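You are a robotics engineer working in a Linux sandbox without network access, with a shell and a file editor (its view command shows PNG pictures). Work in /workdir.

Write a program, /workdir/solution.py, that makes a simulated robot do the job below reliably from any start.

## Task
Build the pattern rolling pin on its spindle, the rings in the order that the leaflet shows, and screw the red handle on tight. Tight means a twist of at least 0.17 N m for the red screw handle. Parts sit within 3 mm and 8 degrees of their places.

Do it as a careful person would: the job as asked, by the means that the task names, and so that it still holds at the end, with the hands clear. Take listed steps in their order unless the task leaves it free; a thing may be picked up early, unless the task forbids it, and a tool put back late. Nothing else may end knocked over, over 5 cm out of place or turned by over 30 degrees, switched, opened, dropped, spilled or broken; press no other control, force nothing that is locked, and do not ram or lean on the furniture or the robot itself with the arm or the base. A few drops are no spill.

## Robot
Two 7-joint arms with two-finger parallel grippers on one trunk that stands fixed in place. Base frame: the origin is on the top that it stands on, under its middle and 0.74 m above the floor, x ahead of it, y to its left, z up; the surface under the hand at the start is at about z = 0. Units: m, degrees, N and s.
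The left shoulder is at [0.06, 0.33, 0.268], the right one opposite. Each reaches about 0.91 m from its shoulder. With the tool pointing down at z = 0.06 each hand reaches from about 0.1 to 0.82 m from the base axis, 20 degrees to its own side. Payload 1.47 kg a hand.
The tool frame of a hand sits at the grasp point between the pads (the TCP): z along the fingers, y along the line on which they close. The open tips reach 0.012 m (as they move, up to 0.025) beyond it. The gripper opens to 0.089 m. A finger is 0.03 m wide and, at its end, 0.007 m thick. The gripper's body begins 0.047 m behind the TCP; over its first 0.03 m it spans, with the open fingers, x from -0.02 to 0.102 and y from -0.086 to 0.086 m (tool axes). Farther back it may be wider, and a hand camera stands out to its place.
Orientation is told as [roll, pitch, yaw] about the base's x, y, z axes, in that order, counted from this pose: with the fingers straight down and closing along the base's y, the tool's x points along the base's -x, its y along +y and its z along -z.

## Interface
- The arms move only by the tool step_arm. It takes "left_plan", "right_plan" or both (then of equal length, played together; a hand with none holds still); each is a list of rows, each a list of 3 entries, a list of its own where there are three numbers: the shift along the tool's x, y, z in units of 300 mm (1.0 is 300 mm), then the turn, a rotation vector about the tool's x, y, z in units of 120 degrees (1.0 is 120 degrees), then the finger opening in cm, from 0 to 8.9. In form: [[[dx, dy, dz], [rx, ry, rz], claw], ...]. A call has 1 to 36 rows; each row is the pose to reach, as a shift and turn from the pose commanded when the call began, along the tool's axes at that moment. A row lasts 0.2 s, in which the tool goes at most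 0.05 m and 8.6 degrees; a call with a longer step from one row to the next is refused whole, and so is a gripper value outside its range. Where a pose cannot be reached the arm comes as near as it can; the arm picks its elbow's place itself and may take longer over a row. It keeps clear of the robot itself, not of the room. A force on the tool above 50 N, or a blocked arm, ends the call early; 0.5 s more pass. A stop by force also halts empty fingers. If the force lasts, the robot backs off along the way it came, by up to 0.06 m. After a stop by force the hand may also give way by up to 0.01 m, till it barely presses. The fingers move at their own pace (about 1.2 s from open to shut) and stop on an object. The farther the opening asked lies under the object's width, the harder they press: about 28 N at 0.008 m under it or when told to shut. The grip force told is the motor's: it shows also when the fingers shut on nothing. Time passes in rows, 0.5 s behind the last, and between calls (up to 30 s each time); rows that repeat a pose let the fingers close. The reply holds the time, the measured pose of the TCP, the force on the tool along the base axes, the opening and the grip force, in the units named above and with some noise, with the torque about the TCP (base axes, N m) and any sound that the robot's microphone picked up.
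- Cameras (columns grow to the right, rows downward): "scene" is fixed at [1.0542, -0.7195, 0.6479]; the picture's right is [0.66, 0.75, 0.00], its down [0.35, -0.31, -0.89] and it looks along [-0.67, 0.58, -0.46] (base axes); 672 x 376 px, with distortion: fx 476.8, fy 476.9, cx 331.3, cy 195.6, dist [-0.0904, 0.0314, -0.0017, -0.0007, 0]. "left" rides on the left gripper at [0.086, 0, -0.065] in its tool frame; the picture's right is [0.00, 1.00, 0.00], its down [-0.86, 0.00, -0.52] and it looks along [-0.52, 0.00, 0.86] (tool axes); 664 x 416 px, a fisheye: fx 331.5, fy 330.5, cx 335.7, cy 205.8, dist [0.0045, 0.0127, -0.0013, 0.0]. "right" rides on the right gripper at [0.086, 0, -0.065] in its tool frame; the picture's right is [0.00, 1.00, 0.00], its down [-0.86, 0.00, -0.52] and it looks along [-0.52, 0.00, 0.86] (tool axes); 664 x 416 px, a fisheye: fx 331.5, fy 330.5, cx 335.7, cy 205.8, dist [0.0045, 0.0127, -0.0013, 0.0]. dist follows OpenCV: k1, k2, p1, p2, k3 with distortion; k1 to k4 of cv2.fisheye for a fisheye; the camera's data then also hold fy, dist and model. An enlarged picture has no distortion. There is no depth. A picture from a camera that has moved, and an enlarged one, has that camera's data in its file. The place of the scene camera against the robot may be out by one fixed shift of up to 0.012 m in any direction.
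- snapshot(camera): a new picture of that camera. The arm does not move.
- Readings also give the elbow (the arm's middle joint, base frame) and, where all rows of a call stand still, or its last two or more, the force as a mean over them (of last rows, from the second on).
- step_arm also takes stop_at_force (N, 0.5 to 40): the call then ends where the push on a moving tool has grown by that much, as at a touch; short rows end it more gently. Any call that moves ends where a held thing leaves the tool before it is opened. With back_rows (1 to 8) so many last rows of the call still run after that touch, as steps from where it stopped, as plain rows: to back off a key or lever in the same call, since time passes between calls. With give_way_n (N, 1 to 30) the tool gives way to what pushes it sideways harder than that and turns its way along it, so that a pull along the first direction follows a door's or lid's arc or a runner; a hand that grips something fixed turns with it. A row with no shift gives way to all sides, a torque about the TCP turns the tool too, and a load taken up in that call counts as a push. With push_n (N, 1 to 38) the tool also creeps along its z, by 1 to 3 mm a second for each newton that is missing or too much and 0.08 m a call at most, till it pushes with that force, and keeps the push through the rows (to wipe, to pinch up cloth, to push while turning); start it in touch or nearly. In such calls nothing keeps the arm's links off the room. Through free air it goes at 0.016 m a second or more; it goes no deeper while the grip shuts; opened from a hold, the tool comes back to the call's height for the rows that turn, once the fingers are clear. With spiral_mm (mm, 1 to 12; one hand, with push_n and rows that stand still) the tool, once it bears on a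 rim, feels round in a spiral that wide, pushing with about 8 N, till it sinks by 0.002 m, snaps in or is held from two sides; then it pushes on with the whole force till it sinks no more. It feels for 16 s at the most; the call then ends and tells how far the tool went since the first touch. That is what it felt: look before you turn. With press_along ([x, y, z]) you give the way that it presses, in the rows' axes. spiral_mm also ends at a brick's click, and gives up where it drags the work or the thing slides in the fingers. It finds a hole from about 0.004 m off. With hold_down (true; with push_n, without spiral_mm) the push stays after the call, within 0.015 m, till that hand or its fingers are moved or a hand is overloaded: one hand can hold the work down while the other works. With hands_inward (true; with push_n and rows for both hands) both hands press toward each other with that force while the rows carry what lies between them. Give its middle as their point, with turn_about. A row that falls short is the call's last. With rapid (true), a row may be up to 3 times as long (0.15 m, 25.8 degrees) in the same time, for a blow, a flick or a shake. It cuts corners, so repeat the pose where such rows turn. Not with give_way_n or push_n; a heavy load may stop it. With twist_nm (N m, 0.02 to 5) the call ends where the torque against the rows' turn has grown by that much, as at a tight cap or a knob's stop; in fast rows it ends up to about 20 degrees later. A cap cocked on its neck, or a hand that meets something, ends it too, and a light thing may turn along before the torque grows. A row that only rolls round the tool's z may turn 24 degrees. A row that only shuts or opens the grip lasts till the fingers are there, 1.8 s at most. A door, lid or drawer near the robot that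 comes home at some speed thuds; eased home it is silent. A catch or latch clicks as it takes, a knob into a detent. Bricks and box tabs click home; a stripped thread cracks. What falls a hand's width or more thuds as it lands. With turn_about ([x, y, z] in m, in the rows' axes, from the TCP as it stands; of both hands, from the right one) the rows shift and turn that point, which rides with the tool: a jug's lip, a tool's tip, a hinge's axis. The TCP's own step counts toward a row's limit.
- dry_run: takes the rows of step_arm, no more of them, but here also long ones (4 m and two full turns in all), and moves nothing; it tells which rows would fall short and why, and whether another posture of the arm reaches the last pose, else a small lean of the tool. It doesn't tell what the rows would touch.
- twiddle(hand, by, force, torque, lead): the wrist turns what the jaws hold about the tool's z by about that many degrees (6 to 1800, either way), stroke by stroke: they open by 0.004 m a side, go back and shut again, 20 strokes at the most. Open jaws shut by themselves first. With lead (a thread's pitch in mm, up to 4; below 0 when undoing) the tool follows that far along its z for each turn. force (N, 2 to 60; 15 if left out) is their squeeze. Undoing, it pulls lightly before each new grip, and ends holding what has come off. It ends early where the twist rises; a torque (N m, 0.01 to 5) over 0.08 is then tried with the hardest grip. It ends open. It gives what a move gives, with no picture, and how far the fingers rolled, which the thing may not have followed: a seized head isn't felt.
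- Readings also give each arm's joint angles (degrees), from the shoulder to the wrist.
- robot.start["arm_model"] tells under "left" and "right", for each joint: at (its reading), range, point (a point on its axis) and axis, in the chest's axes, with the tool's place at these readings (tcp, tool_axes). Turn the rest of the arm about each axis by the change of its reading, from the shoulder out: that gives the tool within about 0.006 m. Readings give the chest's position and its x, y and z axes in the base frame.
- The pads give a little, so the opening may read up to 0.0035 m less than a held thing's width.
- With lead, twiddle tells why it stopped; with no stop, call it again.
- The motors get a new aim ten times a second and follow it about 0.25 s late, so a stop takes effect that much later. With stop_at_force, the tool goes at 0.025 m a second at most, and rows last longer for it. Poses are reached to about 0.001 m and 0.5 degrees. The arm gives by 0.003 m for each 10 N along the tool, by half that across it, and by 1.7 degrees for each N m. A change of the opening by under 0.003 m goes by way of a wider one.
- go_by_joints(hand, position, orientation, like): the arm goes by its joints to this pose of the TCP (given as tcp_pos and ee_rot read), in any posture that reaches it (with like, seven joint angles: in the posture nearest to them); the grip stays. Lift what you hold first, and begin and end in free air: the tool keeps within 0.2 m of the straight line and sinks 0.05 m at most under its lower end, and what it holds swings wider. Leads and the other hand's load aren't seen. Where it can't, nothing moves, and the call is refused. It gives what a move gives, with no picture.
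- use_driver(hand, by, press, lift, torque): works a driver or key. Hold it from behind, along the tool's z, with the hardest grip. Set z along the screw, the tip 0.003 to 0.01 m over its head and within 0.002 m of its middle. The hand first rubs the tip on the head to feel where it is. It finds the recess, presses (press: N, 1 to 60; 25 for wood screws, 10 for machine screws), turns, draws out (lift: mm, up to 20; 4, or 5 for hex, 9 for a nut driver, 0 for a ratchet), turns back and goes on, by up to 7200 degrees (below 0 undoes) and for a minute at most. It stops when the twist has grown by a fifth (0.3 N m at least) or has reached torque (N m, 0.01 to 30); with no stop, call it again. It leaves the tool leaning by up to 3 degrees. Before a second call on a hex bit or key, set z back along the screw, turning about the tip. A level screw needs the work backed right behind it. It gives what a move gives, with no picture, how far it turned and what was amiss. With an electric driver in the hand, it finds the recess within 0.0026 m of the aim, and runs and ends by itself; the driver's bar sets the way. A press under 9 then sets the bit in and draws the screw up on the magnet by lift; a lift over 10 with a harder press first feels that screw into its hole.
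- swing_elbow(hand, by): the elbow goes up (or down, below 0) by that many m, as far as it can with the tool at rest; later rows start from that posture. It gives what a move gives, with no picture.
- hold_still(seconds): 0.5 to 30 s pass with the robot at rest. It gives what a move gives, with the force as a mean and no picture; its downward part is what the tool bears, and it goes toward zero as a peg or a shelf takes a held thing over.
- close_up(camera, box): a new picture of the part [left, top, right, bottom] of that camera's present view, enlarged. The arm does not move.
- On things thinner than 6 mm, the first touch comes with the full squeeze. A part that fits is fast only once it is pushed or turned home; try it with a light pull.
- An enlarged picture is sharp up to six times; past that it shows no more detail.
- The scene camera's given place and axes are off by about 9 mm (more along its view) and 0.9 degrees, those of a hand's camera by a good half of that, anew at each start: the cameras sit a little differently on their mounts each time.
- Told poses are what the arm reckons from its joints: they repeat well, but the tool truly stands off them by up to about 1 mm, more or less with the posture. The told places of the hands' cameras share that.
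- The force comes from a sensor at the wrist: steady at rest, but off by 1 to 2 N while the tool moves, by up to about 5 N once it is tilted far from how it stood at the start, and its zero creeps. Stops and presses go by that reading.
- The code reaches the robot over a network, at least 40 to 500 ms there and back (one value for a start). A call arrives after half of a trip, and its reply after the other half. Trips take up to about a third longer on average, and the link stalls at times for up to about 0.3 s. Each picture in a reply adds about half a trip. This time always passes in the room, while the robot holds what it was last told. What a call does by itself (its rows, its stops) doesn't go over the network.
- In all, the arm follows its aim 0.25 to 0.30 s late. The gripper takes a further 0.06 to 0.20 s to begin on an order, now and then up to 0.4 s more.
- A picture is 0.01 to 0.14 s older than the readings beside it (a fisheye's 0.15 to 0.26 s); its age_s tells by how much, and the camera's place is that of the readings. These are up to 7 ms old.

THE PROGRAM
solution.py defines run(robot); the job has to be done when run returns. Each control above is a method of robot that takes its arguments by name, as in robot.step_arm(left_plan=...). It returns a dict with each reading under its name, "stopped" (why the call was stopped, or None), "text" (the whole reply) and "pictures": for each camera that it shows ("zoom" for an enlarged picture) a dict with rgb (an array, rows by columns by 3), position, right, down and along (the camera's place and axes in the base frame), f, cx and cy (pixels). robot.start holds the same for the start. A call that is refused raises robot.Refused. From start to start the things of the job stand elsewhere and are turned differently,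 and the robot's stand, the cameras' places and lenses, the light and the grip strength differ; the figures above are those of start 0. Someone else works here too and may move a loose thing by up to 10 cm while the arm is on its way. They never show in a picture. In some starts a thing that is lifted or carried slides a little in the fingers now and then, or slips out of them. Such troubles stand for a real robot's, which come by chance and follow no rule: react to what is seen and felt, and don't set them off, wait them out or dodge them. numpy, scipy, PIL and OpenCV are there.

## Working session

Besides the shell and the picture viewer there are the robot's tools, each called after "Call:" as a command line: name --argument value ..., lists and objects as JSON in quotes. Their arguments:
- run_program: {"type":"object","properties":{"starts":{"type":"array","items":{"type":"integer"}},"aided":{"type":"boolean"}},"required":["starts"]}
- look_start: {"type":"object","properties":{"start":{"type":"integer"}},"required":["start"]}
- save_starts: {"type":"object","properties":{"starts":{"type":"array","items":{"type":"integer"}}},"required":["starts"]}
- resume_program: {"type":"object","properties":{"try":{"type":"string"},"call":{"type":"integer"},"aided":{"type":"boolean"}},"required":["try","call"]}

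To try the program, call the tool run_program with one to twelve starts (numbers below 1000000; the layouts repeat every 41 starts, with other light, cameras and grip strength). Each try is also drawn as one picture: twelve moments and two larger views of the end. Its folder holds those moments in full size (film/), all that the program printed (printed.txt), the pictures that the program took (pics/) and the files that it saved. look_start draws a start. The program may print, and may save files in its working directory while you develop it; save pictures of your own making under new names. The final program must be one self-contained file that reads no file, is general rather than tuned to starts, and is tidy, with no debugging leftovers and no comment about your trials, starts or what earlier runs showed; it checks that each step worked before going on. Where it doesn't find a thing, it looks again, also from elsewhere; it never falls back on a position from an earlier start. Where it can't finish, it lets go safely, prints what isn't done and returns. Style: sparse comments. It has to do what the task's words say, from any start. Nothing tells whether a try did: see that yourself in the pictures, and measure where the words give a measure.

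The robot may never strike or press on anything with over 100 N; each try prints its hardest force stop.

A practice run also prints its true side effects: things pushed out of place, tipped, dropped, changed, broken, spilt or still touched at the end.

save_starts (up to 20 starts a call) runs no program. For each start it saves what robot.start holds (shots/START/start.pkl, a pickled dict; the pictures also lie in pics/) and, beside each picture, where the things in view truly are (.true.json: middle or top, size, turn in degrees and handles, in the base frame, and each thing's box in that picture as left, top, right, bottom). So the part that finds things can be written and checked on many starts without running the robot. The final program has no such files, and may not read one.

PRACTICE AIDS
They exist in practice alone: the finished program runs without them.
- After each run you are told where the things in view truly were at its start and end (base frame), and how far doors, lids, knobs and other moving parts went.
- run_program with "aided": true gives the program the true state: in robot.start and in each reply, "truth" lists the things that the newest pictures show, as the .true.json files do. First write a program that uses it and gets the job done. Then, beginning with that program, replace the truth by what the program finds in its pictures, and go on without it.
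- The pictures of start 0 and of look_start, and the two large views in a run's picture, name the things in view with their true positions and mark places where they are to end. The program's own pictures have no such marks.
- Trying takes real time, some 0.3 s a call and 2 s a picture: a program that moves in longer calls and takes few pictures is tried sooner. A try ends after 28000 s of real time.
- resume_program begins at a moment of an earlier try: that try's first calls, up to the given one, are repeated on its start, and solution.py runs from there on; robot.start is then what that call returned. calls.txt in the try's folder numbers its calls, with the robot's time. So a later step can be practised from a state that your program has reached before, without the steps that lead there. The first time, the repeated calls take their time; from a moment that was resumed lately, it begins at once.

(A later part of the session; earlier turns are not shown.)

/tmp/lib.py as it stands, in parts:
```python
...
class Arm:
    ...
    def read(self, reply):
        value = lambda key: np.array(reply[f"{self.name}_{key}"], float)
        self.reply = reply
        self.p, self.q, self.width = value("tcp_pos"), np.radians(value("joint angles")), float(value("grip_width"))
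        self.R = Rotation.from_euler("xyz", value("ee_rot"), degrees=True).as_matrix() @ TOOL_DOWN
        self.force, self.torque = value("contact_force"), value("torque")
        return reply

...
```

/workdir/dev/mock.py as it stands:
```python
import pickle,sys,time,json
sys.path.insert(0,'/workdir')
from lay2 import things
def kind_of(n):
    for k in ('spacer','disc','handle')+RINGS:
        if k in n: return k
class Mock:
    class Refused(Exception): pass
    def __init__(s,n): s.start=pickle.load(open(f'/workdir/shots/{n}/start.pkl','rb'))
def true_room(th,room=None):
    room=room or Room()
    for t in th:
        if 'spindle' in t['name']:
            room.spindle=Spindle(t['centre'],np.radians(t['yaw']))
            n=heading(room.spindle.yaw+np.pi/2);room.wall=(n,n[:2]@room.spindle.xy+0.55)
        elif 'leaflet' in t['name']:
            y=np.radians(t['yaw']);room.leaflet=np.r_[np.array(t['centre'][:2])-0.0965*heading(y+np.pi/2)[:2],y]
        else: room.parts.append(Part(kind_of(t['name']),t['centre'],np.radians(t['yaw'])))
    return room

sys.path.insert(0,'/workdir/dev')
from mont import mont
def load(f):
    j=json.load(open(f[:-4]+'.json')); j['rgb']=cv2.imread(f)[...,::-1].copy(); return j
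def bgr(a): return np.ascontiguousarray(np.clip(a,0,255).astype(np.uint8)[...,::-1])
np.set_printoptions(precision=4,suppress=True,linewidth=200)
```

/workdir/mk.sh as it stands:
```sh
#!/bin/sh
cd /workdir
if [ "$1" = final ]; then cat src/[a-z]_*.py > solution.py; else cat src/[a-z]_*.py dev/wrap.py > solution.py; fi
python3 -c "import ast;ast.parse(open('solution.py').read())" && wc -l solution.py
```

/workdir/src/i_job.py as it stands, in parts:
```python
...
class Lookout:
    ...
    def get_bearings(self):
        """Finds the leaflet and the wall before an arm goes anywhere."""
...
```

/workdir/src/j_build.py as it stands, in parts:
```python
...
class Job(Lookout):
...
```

```bash
cd /workdir && cat src/h_hand.py src/i_job.py
```

```text
# ---------------------------------------------------------------- a hand with its camera

class Hold:
    """How a part sits in a hand: its middle and axes in the tool's frame."""

    def __init__(self, kind, part_pose, tool_pose):
        (middle, axes), (p, R) = part_pose, tool_pose
        self.kind, self.middle, self.axes = kind, (middle - p) @ R, R.T @ axes

    def part_pose(self, p, R):
        return p + R @ self.middle, R @ self.axes

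    def tool_pose(self, middle, axes):
        R = axes @ self.axes.T
        return middle - R @ self.middle, R

    def balls(self):
        radius, height = SIZES[self.kind]
        points = spread(0.02, 0.01)[:, None] * UP if self.kind == "handle" else circle(radius - 0.01, 8)[0]
        return np.c_[self.middle + points @ self.axes.T, np.full(len(points), 0.012)]


def grip_pose(part, yaw, tilt, shift):
    """The tool's pose with the pads round a part and their lowest corner just clear of the table."""
    R, tip = tool_axes(yaw, tilt), finger_reach(2 * part.radius)
    xy = at(part.xy, 0) + shift * heading(yaw)
    if part.kind == "handle" and not part.lying:
        return at(xy, part.floor + 0.038) - R @ [0, 0, tip - 0.016], R
    low_side = -1 if tilt >= 0 else 1
    inset = min(PAD_HALF_WIDTH, 0.22 * min(part.height, 2 * part.radius) / max(np.tan(abs(tilt)), 1e-6))
    return at(xy - low_side * inset * heading(yaw), part.floor + 0.0015) - R @ [low_side * PAD_HALF_WIDTH, 0, tip], R


def descent(p, R):
    return [(p + height * UP, R) for height in (HOVER, HOVER / 2, 0)]


class Hand(Arm):
    def __init__(self, robot, name, room, survey):
        super().__init__(robot, name, room)
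        self.survey, self.camera, self.lens = survey, ("left", "right").index(name), robot.start["pictures"][name]
        view = View(self.lens)
        self.mount_p, self.mount_R = (view.eye - self.p) @ self.R, self.R.T @ view.axes

    def view(self, picture):
        return View(picture, self.survey.fixes[self.camera])

    def view_from(self, p, R):
        right, down, along = (R @ self.mount_R).T
        return self.view({**self.lens, "position": p + R @ self.mount_p, "right": right, "down": down, "along": along})

    def snapshot(self):
        return self.view(self.robot.snapshot(camera=self.name)["pictures"][self.name])

    def close_up(self, points):
        return self.view(enlarge(self.robot, self.name, self.view_from(self.p, self.R), points))

    def covers(self, R, tcps, points):
        """For each place of the tool, which points its camera shows clear of the fingers."""
        view = self.view_from(np.zeros(3), R)
        share = view.project(points - tcps[:, None]) / view.size
        return ((share > 0.04) & (share < [0.96, 0.6])).all(-1)

    def room_for(self, part, grip, width):
        p, R = grip_pose(part, *grip)
        balls = hand_balls(width)
        P = p + balls[:, :3] @ R.T + np.linspace(0, HOVER, 5)[:, None, None] * UP
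        return self.room.gap(P, balls[:, 3], (part,)).min()

    def plan_grip(self, part, grips, play=0.009):
        """The best (cost, posture above the part, (grip, opening)) among grips (yaw, tilt, shift), or None."""
        width, options = 2 * (part.radius + play), []
        for grip in grips:
            gap = self.room_for(part, grip, width)
            if gap > 0:
                penalty = abs(grip[1]) + 60 * abs(grip[2]) + 60 * max(0.012 - gap, 0)
                options.append((penalty, descent(*grip_pose(part, *grip)), (grip, width)))
        return self.choose(options, 36, width=width, skip=(part, self.other))

    def park(self, work):
        """Tucks the arm away from the places where the other one works."""
        work = np.array([at(xy, z) for xy in work for z in (0.1, 0.3, 0.5)])
        work = np.r_[work, (work + self.other.kin.shoulder) / 2 + 0.2 * UP]
        Q = np.concatenate([self.kin.solve(at(self.kin.shoulder, z) + r * heading(a), tool_axes(a + yaw), steps(-150, 150, 15))
                            for z in (0.45, 0.58) for r in (0.22, 0.32) for a in steps(-105, 105, 15) for yaw in steps(0, 270, 90)])
        Q = Q[self.awkwardness(Q).argsort()[:400]]
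        P, _, link = self.kin.balls(Q, self.body())
        away = norm(P[:, link > 2][:, ::4, None] - work).min((1, 2))
        cost = (0.3 * self.awkwardness(Q) + 0.2 * norm(Q - self.q) - 12 * np.minimum(away, 0.3)
                + 60 * np.maximum(0.025 - self.clearance(Q), 0))
        self.travel(Q[cost.argmin()])
        self.parked = True


# ---------------------------------------------------------------- looking about

class Lookout:
    def __init__(self, robot):
        self.robot, self.room, self.survey = robot, Room(), Survey()
        self.hands = left, right = [Hand(robot, name, self.room, self.survey) for name in ("left", "right")]
        left.other, right.other = right, left
        self.builder, self.needed = right, KIT.copy()
        self.table = np.zeros(GROUND.shape[:2], bool)
        self.focus = np.array([0.35, 0.0])

    def get_bearings(self):
        """Finds the leaflet and the wall before an arm goes anywhere."""
        room, hand = self.room, self.builder
        scene, *views = (View(self.robot.start["pictures"][name]) for name in ("scene", "left", "right"))
        for roll in steps(-135, 135, 90):
            leaflet, score = find_leaflet([scene, *views])
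            if score > 1.0:
                break
            hand.travel(np.r_[hand.q[:6], roll])
            views.append(hand.snapshot())
        self.table = find_table(views)
        if score <= 1.0 or not self.table.any():
            raise Stuck("the leaflet is not to be seen")
        room.leaflet, room.wall = leaflet, find_wall(self.table, leaflet)
        self.builder = min(self.hands, key=lambda h: h.kin.shoulder @ room.wall[0] + 0.2 * (h is not hand))
        guess = next((pose for pose in map(find_spindle, [*views, scene]) if pose is not None), None)
        self.focus = self.focus if guess is None else guess[:2]

    def give_turn(self, hand):
        if not hand.other.parked:
            hand.other.park([part.xy for part in self.room.parts] + list(self.focus + circle(0.2, 8)[0][:, :2]))

    def go_to_best(self, hand, options, **limits):
        """Goes to the first pose of the best option; gives its label."""
        self.give_turn(hand)
        found = hand.choose(options, **limits)
        if not found:
            raise Trouble(f"the {hand.name} arm reaches none of the poses")
        hand.travel(found[1])
        return found[2]

    def identify(self, hand, view, point, measure):
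        """The part that a picture shows about a point; one that is known already is given as it is."""
        room, distance = self.room, norm(point - view.eye)
        leeway = 0.003 + 0.012 * distance if self.survey.settled(hand.camera) else 0.028
        fellows = [p for p in room.parts if (p.kind == "handle") == (measure is measure_handle)]
        known = min(fellows, key=lambda p: norm(p.xy - view.onto(point, p.middle[2])[:2]), default=None)
        if distance < 0.25:
            part = measure(view, point, room)
        elif known and norm(known.xy - view.onto(point, known.middle[2])[:2]) < 0.028:
            part = measure(view, point, room, known.kind)
        elif KIT - Counter(p.kind for p in room.parts) & self.needed:
            view = hand.close_up(point + circle(0.06, 8)[0])
            part = measure(view, point, room)
        else:
            part = None
        if part is None or not self.needed[part.kind]:
            return None
        top = part.middle + (part.kind != "handle") * part.height / 2 * UP
        if known and (known.kind, known.lying) == (part.kind, part.lying) and norm(known.xy - part.xy) < leeway:
            known.yaw += wrap(part.yaw - known.yaw, np.pi if part.lying else np.pi / 2)
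            part = known
        else:
            room.parts = [p for p in room.parts if norm(p.xy - part.xy) > 0.028 and (p.kind != part.kind or KIT[p.kind] > 1)]
            room.parts.append(part)
        self.survey.add(hand.camera, view, part, top, 3 if part.kind == "handle" else 1)
        return part

    def observe(self, hand):
        """Brings the room up to date with what a hand's camera shows; gives the view and the parts in it."""
        room, view = self.room, hand.snapshot()
        if room.spindle is None:
            pose = find_spindle(view)
            room.spindle = None if pose is None else Spindle(pose, pose[2])
        for part in list(room.parts):
            face = part.middle + circle(0.006 if part.kind == "handle" else 0.013, 12)[0]
            if self.survey.settled(hand.camera) and is_table(view.sample(face)).all() and not room.hides(view.eye, face).any():
                room.parts.remove(part)
        seen = []
        for points, measure in zip(spot_parts(view), (measure_holed, measure_handle)):
            for point in points:
                if not room.hides(view.eye, point) and all(part.distance(point) > 0.005 for part in seen):
                    seen += filter(None, [self.identify(hand, view, point, measure)])
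        self.survey.adjust()
        self.table |= find_table([view])
        return view, seen

    def search(self, content, focus, reach):
        """Looks from ever new places round the focus until it is content."""
        interest = np.exp(-(norm(GROUND - at(focus, 0)) / reach) ** 2) + 0.01
        interest *= (self.room.from_leaflet(GROUND + 0.01 * UP) > 0) & (GROUND @ self.room.wall[0] < self.room.wall[1])
        tcps = grid(np.arange(0.1, 0.75, 0.08), spread(0.5, 0.1), [0.36, 0.46]).reshape(-1, 3)
        for hand in [self.builder] * 6 + [self.builder.other] * 3:
            if content():
                return True
            cells, worth = GROUND[::3, ::3], ndimage.uniform_filter(interest, 3)[::3, ::3]
            cells, worth = cells[worth > 0.02 * worth.max()], worth[worth > 0.02 * worth.max()]
            steep = norm(cells - tcps[:, None]) < 1.45 * tcps[:, 2:]
            leans = [tool_axes(yaw, 0.25) for yaw in steps(0, 330, 30)]
            gains = np.array([(hand.covers(R, tcps, cells) & steep) @ worth for R in leans])
            try:
                self.go_to_best(hand, [(-8 * gains[i, j] / gains.max(), [(tcps[j], leans[i])], None)
                                       for i, j in zip(*np.nonzero(gains))], enough=20)
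            except Trouble as trouble:
                print(f"Looking round: {trouble}.")
                continue
            view, _ = self.observe(hand)
            shown = hand.covers(hand.R, hand.p[None], GROUND.reshape(-1, 3)).reshape(interest.shape)
            shown &= norm(GROUND - hand.p) < 1.45 * hand.p[2]
            interest[shown] *= np.where(is_table(view.sample(GROUND[shown])), 0.03, 0.4)
        return content()

    def survey_spindle(self):
        """Looks at the spindle from several sides, which also shows how the camera sits."""
        room = self.room
        if not self.search(lambda: room.spindle, self.focus, 0.35):
            raise Stuck("the spindle is not to be seen")
        spindle, yaws = room.spindle, []
        self.focus = spindle.xy
        over = [(0, [(at(spindle.xy, z), tool_axes(yaw)) for z in (0.33, 0.26, 0.19)], None) for yaw in steps(0, 270, 90)]
        if not self.builder.choose(over, skip=(spindle, self.builder.other)):
            self.builder = self.builder.other
        hand = self.builder
        for side in np.radians([0, 120, -120, 60, -60, 180]):
            options = [(abs(yaw - side), [(at(at(spindle.xy, 0) - 0.05 * heading(yaw), 0.31), tool_axes(yaw))], None)
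                       for yaw in side + steps(-30, 30, 15)]
            try:
                self.go_to_best(hand, options)
            except Trouble as trouble:
                print(f"Looking at the spindle: {trouble}.")
                continue
            self.observe(hand)
            view = hand.close_up(at(spindle.xy, 0.02) + circle(0.1, 8)[0])
            pose = measure_spindle(view, np.r_[spindle.xy, spindle.yaw])
            if pose is not None:
                yaws.append(pose[2])
                self.survey.add(hand.camera, view, spindle, at(pose, PLATE[2] / 2))
                self.survey.adjust()
                spindle.yaw = np.mean(yaws)
            if len(yaws) == 3:
                break
        if len(yaws) < 2:
            raise Stuck("the spindle cannot be measured")
        room.wall = find_wall(self.table, room.leaflet)

    def read_order(self):
        leaflet, hand = self.room.leaflet, self.builder
        sheet = placed(on_sheet(grid([-0.25, 0.25], [-0.03, 0.32]).reshape(-1, 2)), leaflet)
        panels = placed(on_sheet(step_places()), leaflet)
        facing = turn("z", leaflet[2]) @ [0, -np.sin(SHEET_LEAN), np.cos(SHEET_LEAN)]
        tcps = grid(np.arange(0.1, 0.85, 0.06), spread(0.48, 0.06), [0.32, 0.42]).reshape(-1, 3)
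        squint = np.arccos(unit(tcps[:, None] - panels) @ facing).max(1)
        tried = []
        for _ in range(5):
            options = []
            for R in (tool_axes(leaflet[2] + yaw, tilt) for yaw in steps(30, 150, 20) for tilt in steps(-45, 0, 15)):
                for i in np.nonzero(hand.covers(R, tcps, panels).all(1) & (squint < 1.2))[0]:
                    penalty = 3 * squint[i] + 3 * norm(tcps[i] - panels).max() + 3 * sum(norm(tcps[i] - p) < 0.15 for p in tried)
                    options.append((penalty, [(tcps[i], R)], tcps[i]))
            try:
                tried.append(self.go_to_best(hand, options, enough=20))
                order = read_leaflet(hand.close_up(sheet), leaflet)
            except Trouble as trouble:
                print(f"Reading the leaflet: {trouble}.")
                order = None
            order = order or read_leaflet(View(enlarge(self.robot, "scene", View(self.robot.start["pictures"]["scene"]), sheet)), leaflet)
            if order:
                return order
        raise Stuck("the leaflet cannot be read")
```

```bash
cd /workdir && cat src/j_build.py dev/wrap.py dev/lib.py
```

```text
# ---------------------------------------------------------------- the job

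def grips_for(part, tilts=(0.0,), shifts=(0.0,), step=10):
    yaws = part.yaw + (steps(0, 270, 90) if part.kind == "handle" else steps(0, 360 - step, step))
    return [(yaw, tilt, shift) for tilt in tilts for shift in shifts for yaw in yaws]


class Job(Lookout):
    def grasp(self, hand, part, plan):
        _, posture, (grip, width) = plan
        self.give_turn(hand)
        hand.travel(posture)
        hand.move(opening=max(width, 0.06))
        self.focus, aim, yaw = part.xy, part.xy, part.yaw
        if part not in self.observe(hand)[1]:
            self.forget(part)
            raise Trouble("it is no longer where it was")
        if part.kind == "handle":
            grip = (grip[0] + part.yaw - yaw, *grip[1:])
        if hand.room_for(part, grip, width) < -0.001 or norm(part.xy - aim) > 0.012:
            raise Trouble("there is no room for the fingers")
        p, R = grip_pose(part, *grip)
        hand.move(p + HOVER * UP, R, width)
        hand.move(p, pace=0.01, stop_at_force=6)
        self.forget(part)
        if hand.p[2] > p[2] + 0.003:
            raise Trouble("the fingers met something")
        self.shut(hand, part)
        hand.move(hand.aim_p + HOVER * UP)

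    @staticmethod
    def shut(hand, part):
        hand.move(opening=2 * part.radius - 0.012, rest=1)
        if not -0.005 < hand.width - 2 * part.radius < 0.004:
            raise Trouble("the fingers did not get it")
        hand.hold = Hold(part.kind, (part.middle, part.axes), (hand.p, hand.R))

    def forget(self, part):
        self.room.parts = [p for p in self.room.parts if p is not part]

    def let_go(self, hand):
        hand.hold = None
        hand.move(opening=hand.width + 0.018, rest=1)

    def withdraw(self, hand):
        """Raises a hand clear of the table and the spindle."""
        on_spindle = norm(hand.p[:2] - self.room.spindle.xy) < 0.03
        z = max(TIP_Z, self.room.spindle.level) + (0.09 if hand.hold else 0.05) if on_spindle else 0.085
        if hand.p[2] < z - 0.005:
            hand.move(at(hand.aim_p, z))

    def set_down(self, hand):
        """Puts the held part on a bare spot where the builder can take it from straight above."""
        room, hold = self.room, hand.hold
        bare = GROUND[ndimage.binary_erosion(ndimage.binary_closing(self.table, iterations=4), iterations=7)][::3]
        free = np.minimum(room.gap(bare + 0.005 * UP), 0.08)
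        cost = norm(bare - at(room.spindle.xy, 0)) + 0.5 * norm(bare - at(hand.p, 0)) - 8 * free
        tried = []
        for spot in bare[free > 0.04][cost[free > 0.04].argsort()]:
            if len(tried) < 30 and all(norm(spot - other) > 0.05 for other in tried):
                tried.append(spot)
                part = Part(hold.kind, spot)
                options = [(0, descent(*hold.tool_pose(part.middle, turn("z", yaw))), yaw) for yaw in steps(0, 340, 20)]
                found = hand.choose(options, 18, width=hand.width + 0.018, skip=(hand.other,))
                if found and self.builder.plan_grip(part, grips_for(part, step=45)):
                    break
        else:
            raise Trouble("there is no free spot for it")
        self.give_turn(hand)
        hand.travel(found[1])
        self.focus, part.yaw = part.xy, found[2]
        hand.move(hand.aim_p - (HOVER + 0.003) * UP, pace=0.01, stop_at_force=4)
        self.let_go(hand)
        room.parts.append(part)
        hand.move(hand.aim_p + HOVER * UP)

    def bring_nearer(self, part):
        """Moves a part to a better spot, with whichever hand and lean can get at it."""
        for tilts, shifts, play in ((steps(0, 30, 15), (0,), 0.009), (np.radians([-20, -10, 40, 50]), (0,), 0.009),
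                                    (steps(-20, 50, 10), (-0.007, 0, 0.007), 0.005)):
            plans = [(hand.plan_grip(part, grips_for(part, tilts, shifts), play), hand) for hand in self.hands]
            plans = [(plan[0] + (hand is not self.builder), hand, plan) for plan, hand in plans if plan]
            if plans:
                _, hand, plan = min(plans, key=first)
                self.grasp(hand, part, plan)
                self.set_down(hand)
                return True
        return False

    def pick(self, kind):
        """Gets a part of that kind into the builder's hand, with the fingers straight down."""
        room, hand = self.room, self.builder
        for _ in range(4):
            if not self.search(lambda: any(p.kind == kind for p in room.parts), self.focus, 0.15):
                raise Stuck(f"no {kind} part is to be seen")
            parts = [p for p in room.parts if p.kind == kind]
            plans = [(hand.plan_grip(part, grips_for(part)), part) for part in parts if part.pitch == 0]
            plans = [(plan[0], part, plan) for plan, part in plans if plan]
            if plans:
                return self.grasp(hand, *min(plans, key=first)[1:])
            neighbours = [p for p in room.parts if p.kind != kind and norm(p.xy - parts[0].xy) < 0.11]
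            if not any(map(self.bring_nearer, parts + sorted(neighbours, key=lambda p: norm(p.xy - parts[0].xy)))):
                break
        raise Trouble("no hand can get at it")

    def on_axis(self, bottom, yaw, offset=(0, 0)):
        """The tool's pose that has the held part in line with the spindle, with its lower face at a height."""
        hold = self.builder.hold
        return hold.tool_pose(at(self.room.spindle.xy + offset, bottom + SIZES[hold.kind][1] / 2), turn("z", yaw))

    def bottom(self):
        hand = self.builder
        return hand.hold.part_pose(hand.p, hand.R)[0][2] - SIZES[hand.hold.kind][1] / 2

    def check_hold(self):
        hand = self.builder
        kind, (middle, axes) = hand.hold.kind, hand.hold.part_pose(hand.p, hand.R)
        view = hand.close_up(middle + grid(*[[-0.032, 0.032]] * 3).reshape(-1, 3))
        pose = measure_held(view, kind, middle, axes, hand.R[:, 1])
        if pose is None:
            raise Trouble("it does not sit in the fingers as it should")
        hand.hold = Hold(kind, pose, (hand.p, hand.R))
        if hand.hold.axes[2, 2] > -np.cos(0.3):
            raise Trouble("it has tipped in the fingers")

    def offer(self):
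        """Brings the held part over the tip, its hole in line with the shaft; gives its yaw."""
        spindle = self.room.spindle
        options = [(0, [self.on_axis(z, yaw) for z in (0.262, 0.215, max(spindle.level, 0.17))], yaw)
                   for yaw in spindle.yaw + steps(0, 270, 90)]
        self.focus = spindle.xy
        return self.go_to_best(self.builder, options, touch=(spindle,))

    def lower_on_tip(self, yaw, depth, force):
        """Lowers the held part until it touches or is at a depth; where it meets the tip, it tries beside that."""
        hand = self.builder
        for offset in [(0, 0), *circle(0.003, 6)[0][:, :2]]:
            self.check_hold()
            hand.move(*self.on_axis(TIP_Z + 0.006, yaw, offset))
            hand.move(*self.on_axis(depth(), yaw, offset), pace=0.008, stop_at_force=force)
            if self.bottom() < TIP_Z - 0.005:
                return
            hand.move(*self.on_axis(TIP_Z + 0.015, yaw, offset))
        raise Trouble("its hole does not find the tip")

    def thread(self, yaw):
        hand, spindle = self.builder, self.room.spindle

        def depth():
            below_tcp = hand.p[2] - self.bottom()
            return max(spindle.level - 0.003, TIP_Z + 0.004 - PALM - below_tcp)

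        if self.bottom() > TIP_Z:
            self.lower_on_tip(yaw, depth, 6)
        for twist in np.radians([0, 7, -7, 14, -14, 25, -25, 38, -38]):
            if self.bottom() < max(spindle.level + 0.0035, depth() + 0.004):
                self.let_go(hand)
                return self.withdraw(hand)
            hand.move(*self.on_axis(SHOULDER_Z + 0.004, yaw + twist))
            hand.move(*self.on_axis(depth(), yaw + twist), pace=0.008, stop_at_force=6)
        raise Trouble("it does not go on to the square shaft")

    def screw(self, yaw):
        hand, spindle = self.builder, self.room.spindle
        if self.bottom() > TIP_Z:
            self.lower_on_tip(yaw, lambda: SHOULDER_Z - 0.004, 4)
        hand.hold = None
        for _ in range(4):
            if hand.call("twiddle", hand=hand.name, by=900, lead=THREAD_PITCH * 1000, force=20, torque=TIGHT)["stopped"]:
                break
        hand.opening = hand.width
        self.tight = self.test_twist()
        self.let_go(hand)
        hand.move(at(hand.aim_p, SHOULDER_Z + 0.11))

    def test_twist(self):
        """Whether the handle holds against a twist; the spindle is then eased back to the middle of its play."""
        hand = self.builder
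        yaw = np.arctan2(-hand.R[1, 0], -hand.R[0, 0])
        hand.move(at(self.room.spindle.xy, hand.p[2]), tool_axes(yaw), rest=1)
        idle = hand.torque[2]
        hand.move(opening=0.005, rest=1)
        for _ in range(14):
            if hand.torque[2] - idle > 0.8 * TIGHT:
                hand.move(R=hand.aim_R @ turn("z", -np.radians(4.5)))
                return True
            hand.move(R=hand.aim_R @ turn("z", np.radians(1)), rest=1)
        return False

    def look_at_stack(self, kind):
        """The part of that kind on top of the stack, or None."""
        hand, spindle = self.builder, self.room.spindle
        if norm(hand.p[:2] - spindle.xy) > 0.02:
            self.go_to_best(hand, [(0, [(at(spindle.xy, 0.33), tool_axes(yaw))], None) for yaw in steps(0, 330, 30)])
        view = hand.snapshot()
        seat = SHOULDER_Z if kind == "handle" else spindle.level
        for low, high in ((seat - 0.002, seat + 0.002), (seat, TIP_Z)):
            middle = measure_on_spindle(view, kind, spindle, low, high)
            if middle is not None:
                return Part(kind, middle, spindle.yaw, floor=middle[2] - SIZES[kind][1] / 2), view

    def fit(self, kind):
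        hand, spindle = self.builder, self.room.spindle
        offered = self.tight = False
        for _ in range(12):
            try:
                self.free_hands()
                part, view = offered and self.look_at_stack(kind) or (None, None)
                seat = SHOULDER_Z if kind == "handle" else spindle.level
                if part and part.floor < seat + 0.003 and (kind != "handle" or self.tight):
                    if kind != "handle":
                        self.survey.add(hand.camera, view, spindle, view.onto(part.middle, seat + part.height / 2))
                        self.survey.adjust()
                    spindle.level = seat + part.height
                    self.needed[kind] -= 1
                    return
                if part:
                    yaw = self.take_on_spindle(part)
                else:
                    offered = False
                    self.pick(kind)
                    offered = True
                    yaw = self.offer()
                (self.screw if kind == "handle" else self.thread)(yaw)
            except Trouble as trouble:
                print(f"The {kind} part: {trouble}.")
        raise Stuck(f"the {kind} part could not be fitted")

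    def take_on_spindle(self, part):
        hand = self.builder
        yaw = np.arctan2(-hand.R[1, 0], -hand.R[0, 0])
        p, R = grip_pose(part, yaw, 0.0, 0.0)
        hand.move(at(p, hand.aim_p[2]), R, 2 * part.radius + 0.018)
        if p[2] < TIP_Z + 0.004 - PALM or not hand.move(p, pace=0.01, stop_at_force=6):
            raise Trouble("it is caught on the spindle, out of the fingers' reach")
        self.shut(hand, part)
        self.check_hold()
        return self.room.spindle.yaw

    def free_hands(self):
        for hand in self.hands:
            if not hand.parked:
                if not hand.hold and hand.opening < hand.width + 0.002 and hand.width < 0.05:
                    self.focus = hand.p[:2]
                    self.let_go(hand)
                self.withdraw(hand)
            if hand.hold:
                self.set_down(hand)

    def build(self):
        self.get_bearings()
        self.survey_spindle()
        if not self.search(lambda: not KIT - Counter(p.kind for p in self.room.parts), self.room.spindle.xy, 0.35):
            print("Some parts have not been seen yet.")
        order = self.read_order()
        print("The leaflet's order:", ", ".join(order))
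        for kind in order:
            self.fit(kind)


def run(robot):
    job = Job(robot)
    try:
        job.build()
        print("The rolling pin is built and its handle is tight.")
    except (Stuck, Trouble) as reason:
        print(f"Not done: {reason}. Not fitted: {', '.join(job.needed.elements())}.")
        try:
            job.free_hands()
        except Trouble as trouble:
            print(f"Letting go: {trouble}.")


# ================= DEV =================
import pickle,time,traceback,sys
np.set_printoptions(precision=4,suppress=True,linewidth=200)
def kind_of(n):
    for k in ('spacer','disc','handle')+RINGS:
        if k in n: return k
class Log:
    def __init__(s,robot): s.r=robot;s.start=robot.start;s.Refused=robot.Refused;s.n=0;s.log={};s.truth=robot.start.get('truth');s.t=0;s.f=open('dev.txt','w')
    def say(s,*a): print('#%d %.0fs'%(s.n,s.t),*a,file=s.f,flush=True)
    def __getattr__(s,name):
        def f(**kw):
            try: r=getattr(s.r,name)(**kw)
            except s.Refused as e:
                s.say('REFUSED',name,e,kw if name!='step_arm' else '');raise
            s.n+=1;s.t=r.get('clock',s.t)
            if r.get('pictures'): s.truth=r.get('truth')
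            s.log[s.n]=(name,kw,{k:({c:{a:b for a,b in p.items() if a!='rgb'} for c,p in v.items()} if k=='pictures' else v) for k,v in r.items() if k!='text'})
            ex={k:v for k,v in r.items() if not k.startswith(('left_','right_','chest','text','clock','truth','pictures','left joints','right joints','stopped in','taken')) and v is not None}
            if ex and name not in('close_up','snapshot'): s.say('  ',name,str(ex)[:170])
            if name=='go_by_joints':
                d=np.array(r[kw['hand']+'_joint angles'])-kw['like']
                if abs(d).max()>8: s.say('   like off',d.round())
            return r
        return f
LOG=None
def nearest_true(kind,P):
    c=[t for t in (LOG.truth or []) if kind_of(t['name'])==kind]
    return min(c,key=lambda t:norm(np.array(t['centre'])-P),default=None)
def err(kind,middle,axes):
    t=nearest_true(kind,middle)
    if not t: return ''
    return 'err %s yaw %.1f truetilt %s'%(((middle-t['centre'])*1000).round(1),np.degrees(wrap(np.arctan2(axes[1,0],axes[0,0])-np.radians(t['yaw']),np.pi/2)),t['tilt'])
def hook(cls,name,after=None,before=None):
    old=getattr(cls,name)
    def new(self,*a,**k):
        b=before(self,*a) if before else None
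        try: r=old(self,*a,**k)
        except Trouble as e:
            LOG.say(name,'TROUBLE',e);raise
        if after: after(self,r,b,*a)
        return r
    setattr(cls,name,new)
def _obs(self,r,b,hand):
    worst=max([(norm(np.array(nearest_true(p.kind,p.middle)['centre'])-p.middle),p.kind) for p in r[1] if nearest_true(p.kind,p.middle)],default=(0,''))
    LOG.say('observe',hand.name,hand.p.round(2),'seen',len(r[1]),'known',len(self.room.parts),'worst %.1f %s'%(worst[0]*1000,worst[1]),'fix',(self.survey.fixes[hand.camera]*1000).round(1))
hook(Job,'observe',_obs)
hook(Job,'get_bearings',lambda s,r,b:LOG.say('bearings',s.room.leaflet,s.room.wall,s.builder.name,s.focus))
hook(Job,'survey_spindle',lambda s,r,b:LOG.say('spindle',s.room.spindle.xy,np.degrees(s.room.spindle.yaw).round(1),s.builder.name,s.room.wall))
hook(Job,'read_order',lambda s,r,b:LOG.say('order',r))
hook(Job,'grasp',None,lambda s,h,p,plan:LOG.say('GRASP',h.name,p.kind,p.xy,'cost %.1f'%plan[0],np.degrees(plan[2][0][:2]).round(),plan[2][0][2],np.degrees(plan[1]).round()))
hook(Job,'set_down',lambda s,r,b,h:LOG.say('set down',s.focus))
def _ch(s,r,b):
    h=s.builder;H=h.hold
    LOG.say('hold',H.kind,'moved',((H.middle-b.middle)*1000).round(1),np.degrees(Rotation.from_matrix(H.axes@b.axes.T).as_rotvec()).round(1),err(H.kind,*H.part_pose(h.p,h.R)))
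hook(Job,'check_hold',_ch,lambda s:s.builder.hold)
hook(Job,'lower_on_tip',lambda s,r,b,*a:LOG.say('lowered to %.4f'%s.bottom(),'level %.4f'%s.room.spindle.level,s.room.spindle.xy))
hook(Job,'look_at_stack',lambda s,r,b,k:LOG.say('stack',k,r and ('%.4f'%r[0].floor,err(k,r[0].middle,r[0].axes))))
hook(Job,'test_twist',lambda s,r,b:LOG.say('twist',r,s.builder.p))
hook(Job,'offer');hook(Job,'thread');hook(Job,'screw')
_run=run
def run(robot):
    global LOG
    LOG=Log(robot);t=time.process_time()
    try: _run(LOG)
    except Exception: traceback.print_exc(file=sys.stdout)
    finally:
        pickle.dump(LOG.log,open('log.pkl','wb'));LOG.say('cpu %.0f'%(time.process_time()-t))
import glob
exec(''.join(open(f).read() for f in sorted(glob.glob('/workdir/src/[a-z]_*.py')))); exec(open('/workdir/dev/mock.py').read())
```

```bash
cd /workdir && cat dev/mock.py; ls runs | tail; ./mk.sh; cat > /tmp/s1.py <<'E'
exec(open('dev/lib.py').read())
import time
for s in (0,10):
    t=time.time()
    j=Job(Mock(s)); j.get_bearings(); print(s,j.room.leaflet,j.room.wall,j.builder.name,j.focus,time.time()-t)
E
python3 /tmp/s1.py
```

```text
import pickle,sys,time,json
sys.path.insert(0,'/workdir')
from lay2 import things
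def kind_of(n):
    for k in ('spacer','disc','handle')+RINGS:
        if k in n: return k
class Mock:
    class Refused(Exception): pass
    def __init__(s,n): s.start=pickle.load(open(f'/workdir/shots/{n}/start.pkl','rb'))
def true_room(th,room=None):
    room=room or Room()
    for t in th:
        if 'spindle' in t['name']:
            room.spindle=Spindle(t['centre'],np.radians(t['yaw']))
            n=heading(room.spindle.yaw+np.pi/2);room.wall=(n,n[:2]@room.spindle.xy+0.55)
        elif 'leaflet' in t['name']:
            y=np.radians(t['yaw']);room.leaflet=np.r_[np.array(t['centre'][:2])-0.0965*heading(y+np.pi/2)[:2],y]
        else: room.parts.append(Part(kind_of(t['name']),t['centre'],np.radians(t['yaw'])))
    return room

sys.path.insert(0,'/workdir/dev')
from mont import mont
def load(f):
    j=json.load(open(f[:-4]+'.json')); j['rgb']=cv2.imread(f)[...,::-1].copy(); return j
def bgr(a): return np.ascontiguousarray(np.clip(a,0,255).astype(np.uint8)[...,::-1])
np.set_printoptions(precision=4,suppress=True,linewidth=200)
004_start0
005_start0
006_start0
007_start30
007_start34
007_start7
008_start37
009_start37
010_start37
011_start37
1504 solution.py
0 [ 0.6058  0.1751 -0.0583] (array([-0.0115,  0.9999,  0.    ]), np.float64(0.4789505169409774)) right [ 0.4056 -0.0625] 0.48726391792297363
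10 [ 0.5116 -0.0636 -1.4383] (array([1.    , 0.0016, 0.    ]), np.float64(0.7742027992689936)) right [0.35 0.  ] 0.42593955993652344
```

Call:
run_program --starts '[0]' --aided true

```text
start 0: the program ran to its end; ended at 372 s after 245 calls; force stops 0; side effects: none; picture: runs/012_start0/film.png
truly, at the start (base frame, m): green leaf ring middle [0.349, -0.172, 0.009], turned 146.0 degrees; white spacer middle [0.331, 0.157, 0.005], turned 89.0 degrees; yellow dot ring middle [0.491, 0.014, 0.009], turned -90.0 degrees; white spacer middle [0.517, -0.164, 0.005], turned -156.0 degrees; red diamond ring middle [0.652, 0.073, 0.009], turned 160.0 degrees; white spacer middle [0.294, 0.073, 0.005], turned -77.0 degrees; blue stripe ring middle [0.254, -0.303, 0.009], turned -106.0 degrees; white spacer middle [0.665, -0.054, 0.005], turned -64.0 degrees; brown cross ring middle [0.227, -0.138, 0.009], turned -100.0 degrees; wooden end disc middle [0.377, 0.059, 0.005], turned -117.0 degrees; red screw handle middle [0.561, 0.018, 0.028], turned -75.0 degrees; square spindle middle [0.4, -0.07, 0.123], turned 0.0 degrees; pin leaflet middle [0.607, 0.266, 0.133], turned -4.0 degrees
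truly, at the end (base frame, m): green leaf ring middle [0.4, -0.07, 0.086], turned 179.0 degrees; white spacer middle [0.4, -0.07, 0.156], turned 91.0 degrees; yellow dot ring middle [0.4, -0.07, 0.114], turned -88.0 degrees; white spacer middle [0.4, -0.07, 0.128], turned -178.0 degrees; red diamond ring middle [0.4, -0.07, 0.142], turned -178.0 degrees; white spacer middle [0.4, -0.07, 0.1], turned -91.0 degrees; blue stripe ring middle [0.539, -0.14, 0.009], turned 71.0 degrees; white spacer middle [0.4, -0.07, 0.166], turned -89.0 degrees; brown cross ring middle [0.227, -0.138, 0.009], turned -100.0 degrees; wooden end disc middle [0.377, 0.059, 0.005], turned -117.0 degrees; red screw handle middle [0.561, 0.018, 0.028], turned -75.0 degrees; pin leaflet middle [0.607, 0.266, 0.133], turned -4.0 degrees
The leaflet's order: green, spacer, yellow, spacer, red, spacer, blue, spacer, brown, disc, handle
The blue part: the right arm cannot get there.
Not done: no spacer part is to be seen. Not fitted: brown, spacer, disc, handle.
```

```bash
cd /workdir; cat runs/012_start0/dev.txt | cut -c1-260
```

```text
#0 0s bearings [ 0.6058  0.1751 -0.0583] (array([-0.0115,  0.9999,  0.    ]), np.float64(0.4789505169409774)) right [ 0.4056 -0.0625]
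#17 11s observe right [ 0.42 -0.1   0.46] seen 9 known 9 worst 7.6 red fix [0. 0. 0. 0. 0. 0.]
#22 21s observe right [ 0.35 -0.06  0.31] seen 10 known 11 worst 4.7 blue fix [-1.1  3.2  0.3 -7.5 -0.9  0.2]
#27 30s observe right [ 0.42 -0.12  0.31] seen 11 known 11 worst 3.9 blue fix [ 0.2  4.5 -0.8 -5.  -2.1  3.2]
#29 35s    like off [ 10.   0. -10.  -0.  -1.   0.   0.]
#31 36s observe right [ 0.42 -0.03  0.31] seen 8 known 11 worst 3.5 blue fix [ 0.8  4.5 -0.8 -5.2 -3.4  4.1]
#32 36s spindle [ 0.3997 -0.0708] 0.2 right (array([-0.0028,  1.    ,  0.    ]), np.float64(0.4820345653343792))
#33 40s    like off [-10.  -0.   9.  -0.   1.   0.  -1.]
#37 44s order ['green', 'spacer', 'yellow', 'spacer', 'red', 'spacer', 'blue', 'spacer', 'brown', 'disc', 'handle']
#37 44s GRASP right green [ 0.3489 -0.174 ] cost 0.3 [105.   0.] 0.0 [ 23. -12.   6. 157.   2.  35. 102.]
#43 52s observe right [ 0.35 -0.17  0.08] seen 1 known 11 worst 0.7 green fix [ 1.   3.3  2.3 -6.6 -5.1  9.3]
#51 65s hold green moved [-1.3  1.7 -0. ] [ 0.  -0.  -1.1] err [-1.1 -0.2 -0.5] yaw -0.7 truetilt 0
#53 71s lowered to 0.1667 level 0.0765 [ 0.3996 -0.0708]
#56 74s stack green ('0.0765', 'err [-0.2 -1.6 -0.5] yaw 1.2 truetilt 0')
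#56 74s GRASP right spacer [0.2937 0.0724] cost 0.5 [162.   0.] 0.0 [ 59.  12.   1. 128.  -0.  40.  78.]
#57 79s    like off [-12.   0.  12.  -0.  -1.   0.   1.]
#61 84s observe right [0.29 0.07 0.09] seen 2 known 10 worst 1.2 spacer fix [ 0.3  3.2  2.5 -6.7 -2.9  6.3]
#69 96s hold spacer moved [-0.7  0.7  0. ] [ 0.  -0.   2.3] err [-0.9 -0.6  0.1] yaw -1.1 truetilt 0
#71 102s lowered to 0.1638 level 0.0945 [ 0.3998 -0.071 ]
#74 106s stack spacer ('0.0920', 'err [-2.4  0.1 -3. ] yaw 1.2 truetilt 0')
#74 106s GRASP right yellow [0.4905 0.0134] cost 1.7 [180.   0.] 0.0 [ 37.  25.   2. 108.  -1.  46.  39.]
#80 113s observe right [0.49 0.01 0.08] seen 4 known 9 worst 1.2 spacer fix [ 0.3  3.1  2.2 -6.9 -3.   6.3]
#88 125s hold yellow moved [-0.   0.8 -0. ] [-0.  -0.  -1.3] err [-0.6 -0.7 -0.6] yaw -1.4 truetilt 0
#90 132s lowered to 0.1670 level 0.1045 [ 0.3994 -0.0709]
#93 135s stack yellow ('0.1062', 'err [ 0.1 -1.1  1.2] yaw -1.8 truetilt 0')
#93 135s GRASP right spacer [ 0.5165 -0.1651] cost 0.6 [173.   0.] 0.0 [ 19.  15.   1. 124.  -0.  41.  27.]
#98 142s observe right [ 0.52 -0.17  0.09] seen 1 known 8 worst 1.1 spacer fix [ 0.3  3.1  2.2 -6.9 -2.9  6.2]
#106 155s hold spacer moved [-0.5  1.3  0. ] [ 0.  -0.   1.7] err [-1.5 -0.4 -0.2] yaw -0.3 truetilt 0
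#108 161s lowered to 0.1651 level 0.1225 [ 0.3994 -0.0709]
#111 165s stack spacer ('0.1235', 'err [-0.6 -0.5  0.5] yaw -1.8 truetilt 0')
#111 165s GRASP right red [0.6516 0.0715] cost 2.3 [151.   0.] 0.0 [34. 65. -1. 40.  1. 75. 63.]
#117 172s observe right [0.65 0.07 0.08] seen 2 known 7 worst 1.3 spacer fix [ 0.5  3.1  2.  -7.1 -3.2  5.9]
#126 188s hold red moved [-0.8  0.8 -0.5] [ 0.  -0.4  0.6] err [-0.5 -1.4 -0.3] yaw 0.4 truetilt 0
#128 194s lowered to 0.1670 level 0.1325 [ 0.3994 -0.0708]
#131 198s stack red ('0.1347', 'err [ 0.2 -0.7  1.7] yaw -1.8 truetilt 0')
#131 198s GRASP right spacer [0.3309 0.1565] cost 0.9 [180.   0.] 0.0 [ 62.  26.  -1. 106.   1.  47.  60.]
#136 206s observe right [0.33 0.16 0.09] seen 2 known 6 worst 1.0 disc fix [ 0.5  3.1  2.1 -6.9 -3.4  6.2]
#144 219s hold spacer moved [-0.2  1.3 -0. ] [-0.  -0.   0.5] err [-0.8 -1.2  0.1] yaw -0.4 truetilt 0
#146 226s lowered to 0.1639 level 0.1505 [ 0.3993 -0.0708]
#149 229s stack spacer ('0.1493', 'err [-1.4 -1.7 -1.7] yaw 0.2 truetilt 0')
#149 229s GRASP right blue [ 0.2539 -0.3044] cost 3.4 [28.  0.] 0.0 [ 83. -23. -61. 156. 148. -40.  21.]
#157 240s observe right [ 0.25 -0.3   0.08] seen 2 known 5 worst 1.2 brown fix [ 0.4  3.   2.1 -7.1 -3.4  7.2]
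#163 252s REFUSED go_by_joints it found no way there; nothing moved {'hand': 'right', 'position': [0.5272363218514448, -0.0743499431848886, 0.36181501026283686], 'orientation': [-62.81647904279615, -7.628625777544113, 136.0841904950078], 'like': [62.4840776611
#165 255s REFUSED go_by_joints it found no way there; nothing moved {'hand': 'right', 'position': [0.5154655167245166, -0.014810604555588122, 0.5171554399286191], 'orientation': [-73.78218422929105, 18.951089817450235, 152.0336662524749], 'like': [65.535052585
#165 255s REFUSED go_by_joints it found no way there; nothing moved {'hand': 'right', 'position': [0.5876169844489295, 0.01605417854796773, 0.4928518407723116], 'orientation': [-68.35246084346522, 30.451960963219896, 144.30455384243547], 'like': [75.1623940896
#165 255s offer TROUBLE the right arm cannot get there
#166 258s REFUSED go_by_joints it found no way there; nothing moved {'hand': 'right', 'position': [0.6341473951272825, -0.0568693382591728, 0.3981624447173066], 'orientation': [-51.31165657883536, 39.04666865107923, 151.96336430935781], 'like': [43.03318033570
#168 261s    like off [ 15.   0. -15.  -1.   5.   0.  -4.]
#172 270s    step_arm {'stopped': "stopped in row 7 (right hand): the force on the tool changed by as much as was asked; the commanded pose now lies on the row's line, as far along as the tool
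#174 273s set down [ 0.54 -0.14]
#177 276s stack blue ('0.1555', 'err [-138.9   72.3  155.5] yaw 19.2 truetilt 0')
#177 276s GRASP right spacer [ 0.6646 -0.0552] cost 1.6 [196.   0.] 0.0 [24. 47.  1. 72. -1. 61.  9.]
#182 283s observe right [ 0.66 -0.06  0.09] seen 1 known 5 worst 1.3 spacer fix [ 0.3  3.2  2.2 -6.7 -3.1  6.9]
#190 295s hold spacer moved [0.  0.7 0. ] [-0.  0. -0.] err [-0.7 -1.3  0.2] yaw -0.6 truetilt 0
#192 301s lowered to 0.1755 level 0.1785 [ 0.3995 -0.0704]
#195 304s stack spacer None
#198 308s observe right [0.34 0.   0.46] seen 2 known 4 worst 1.0 brown fix [ 0.2  3.2  2.1 -6.8 -2.8  6.9]
#202 313s observe right [ 0.34 -0.1   0.46] seen 2 known 4 worst 1.0 brown fix [ 0.2  3.2  2.1 -6.9 -2.6  6.8]
#207 320s observe right [ 0.5  -0.4   0.46] seen 2 known 4 worst 0.9 brown fix [ 0.1  3.2  2.2 -6.8 -2.5  6.7]
#210 326s observe right [ 0.18 -0.4   0.46] seen 3 known 4 worst 25.3 handle fix [ 0.1  3.1  2.1 -7.  -2.3  6.8]
#214 335s observe right [ 0.58 -0.5   0.46] seen 1 known 4 worst 1.0 brown fix [ 0.1  3.1  2.1 -7.1 -2.3  6.8]
#215 338s    like off [-12.  -0.  11.   0.   1.  -0.  -1.]
#219 342s observe right [0.1  0.1  0.46] seen 3 known 4 worst 1.5 handle fix [ 0.1  3.1  2.1 -7.2 -2.3  6.9]
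#231 356s observe left [0.58 0.3  0.46] seen 1 known 4 worst 0.9 disc fix [-2.2 -2.2 -0.5  2.9 -2.3 -2.9]
#235 363s observe left [ 0.18 -0.2   0.46] seen 3 known 4 worst 1.0 brown fix [-4.1 -1.4 -4.8  2.5 -7.   2.8]
#241 371s observe left [0.58 0.1  0.46] seen 2 known 4 worst 1.0 brown fix [-4.  -1.3 -4.7  2.6 -7.3  3.2]
#241 371s cpu 28
```

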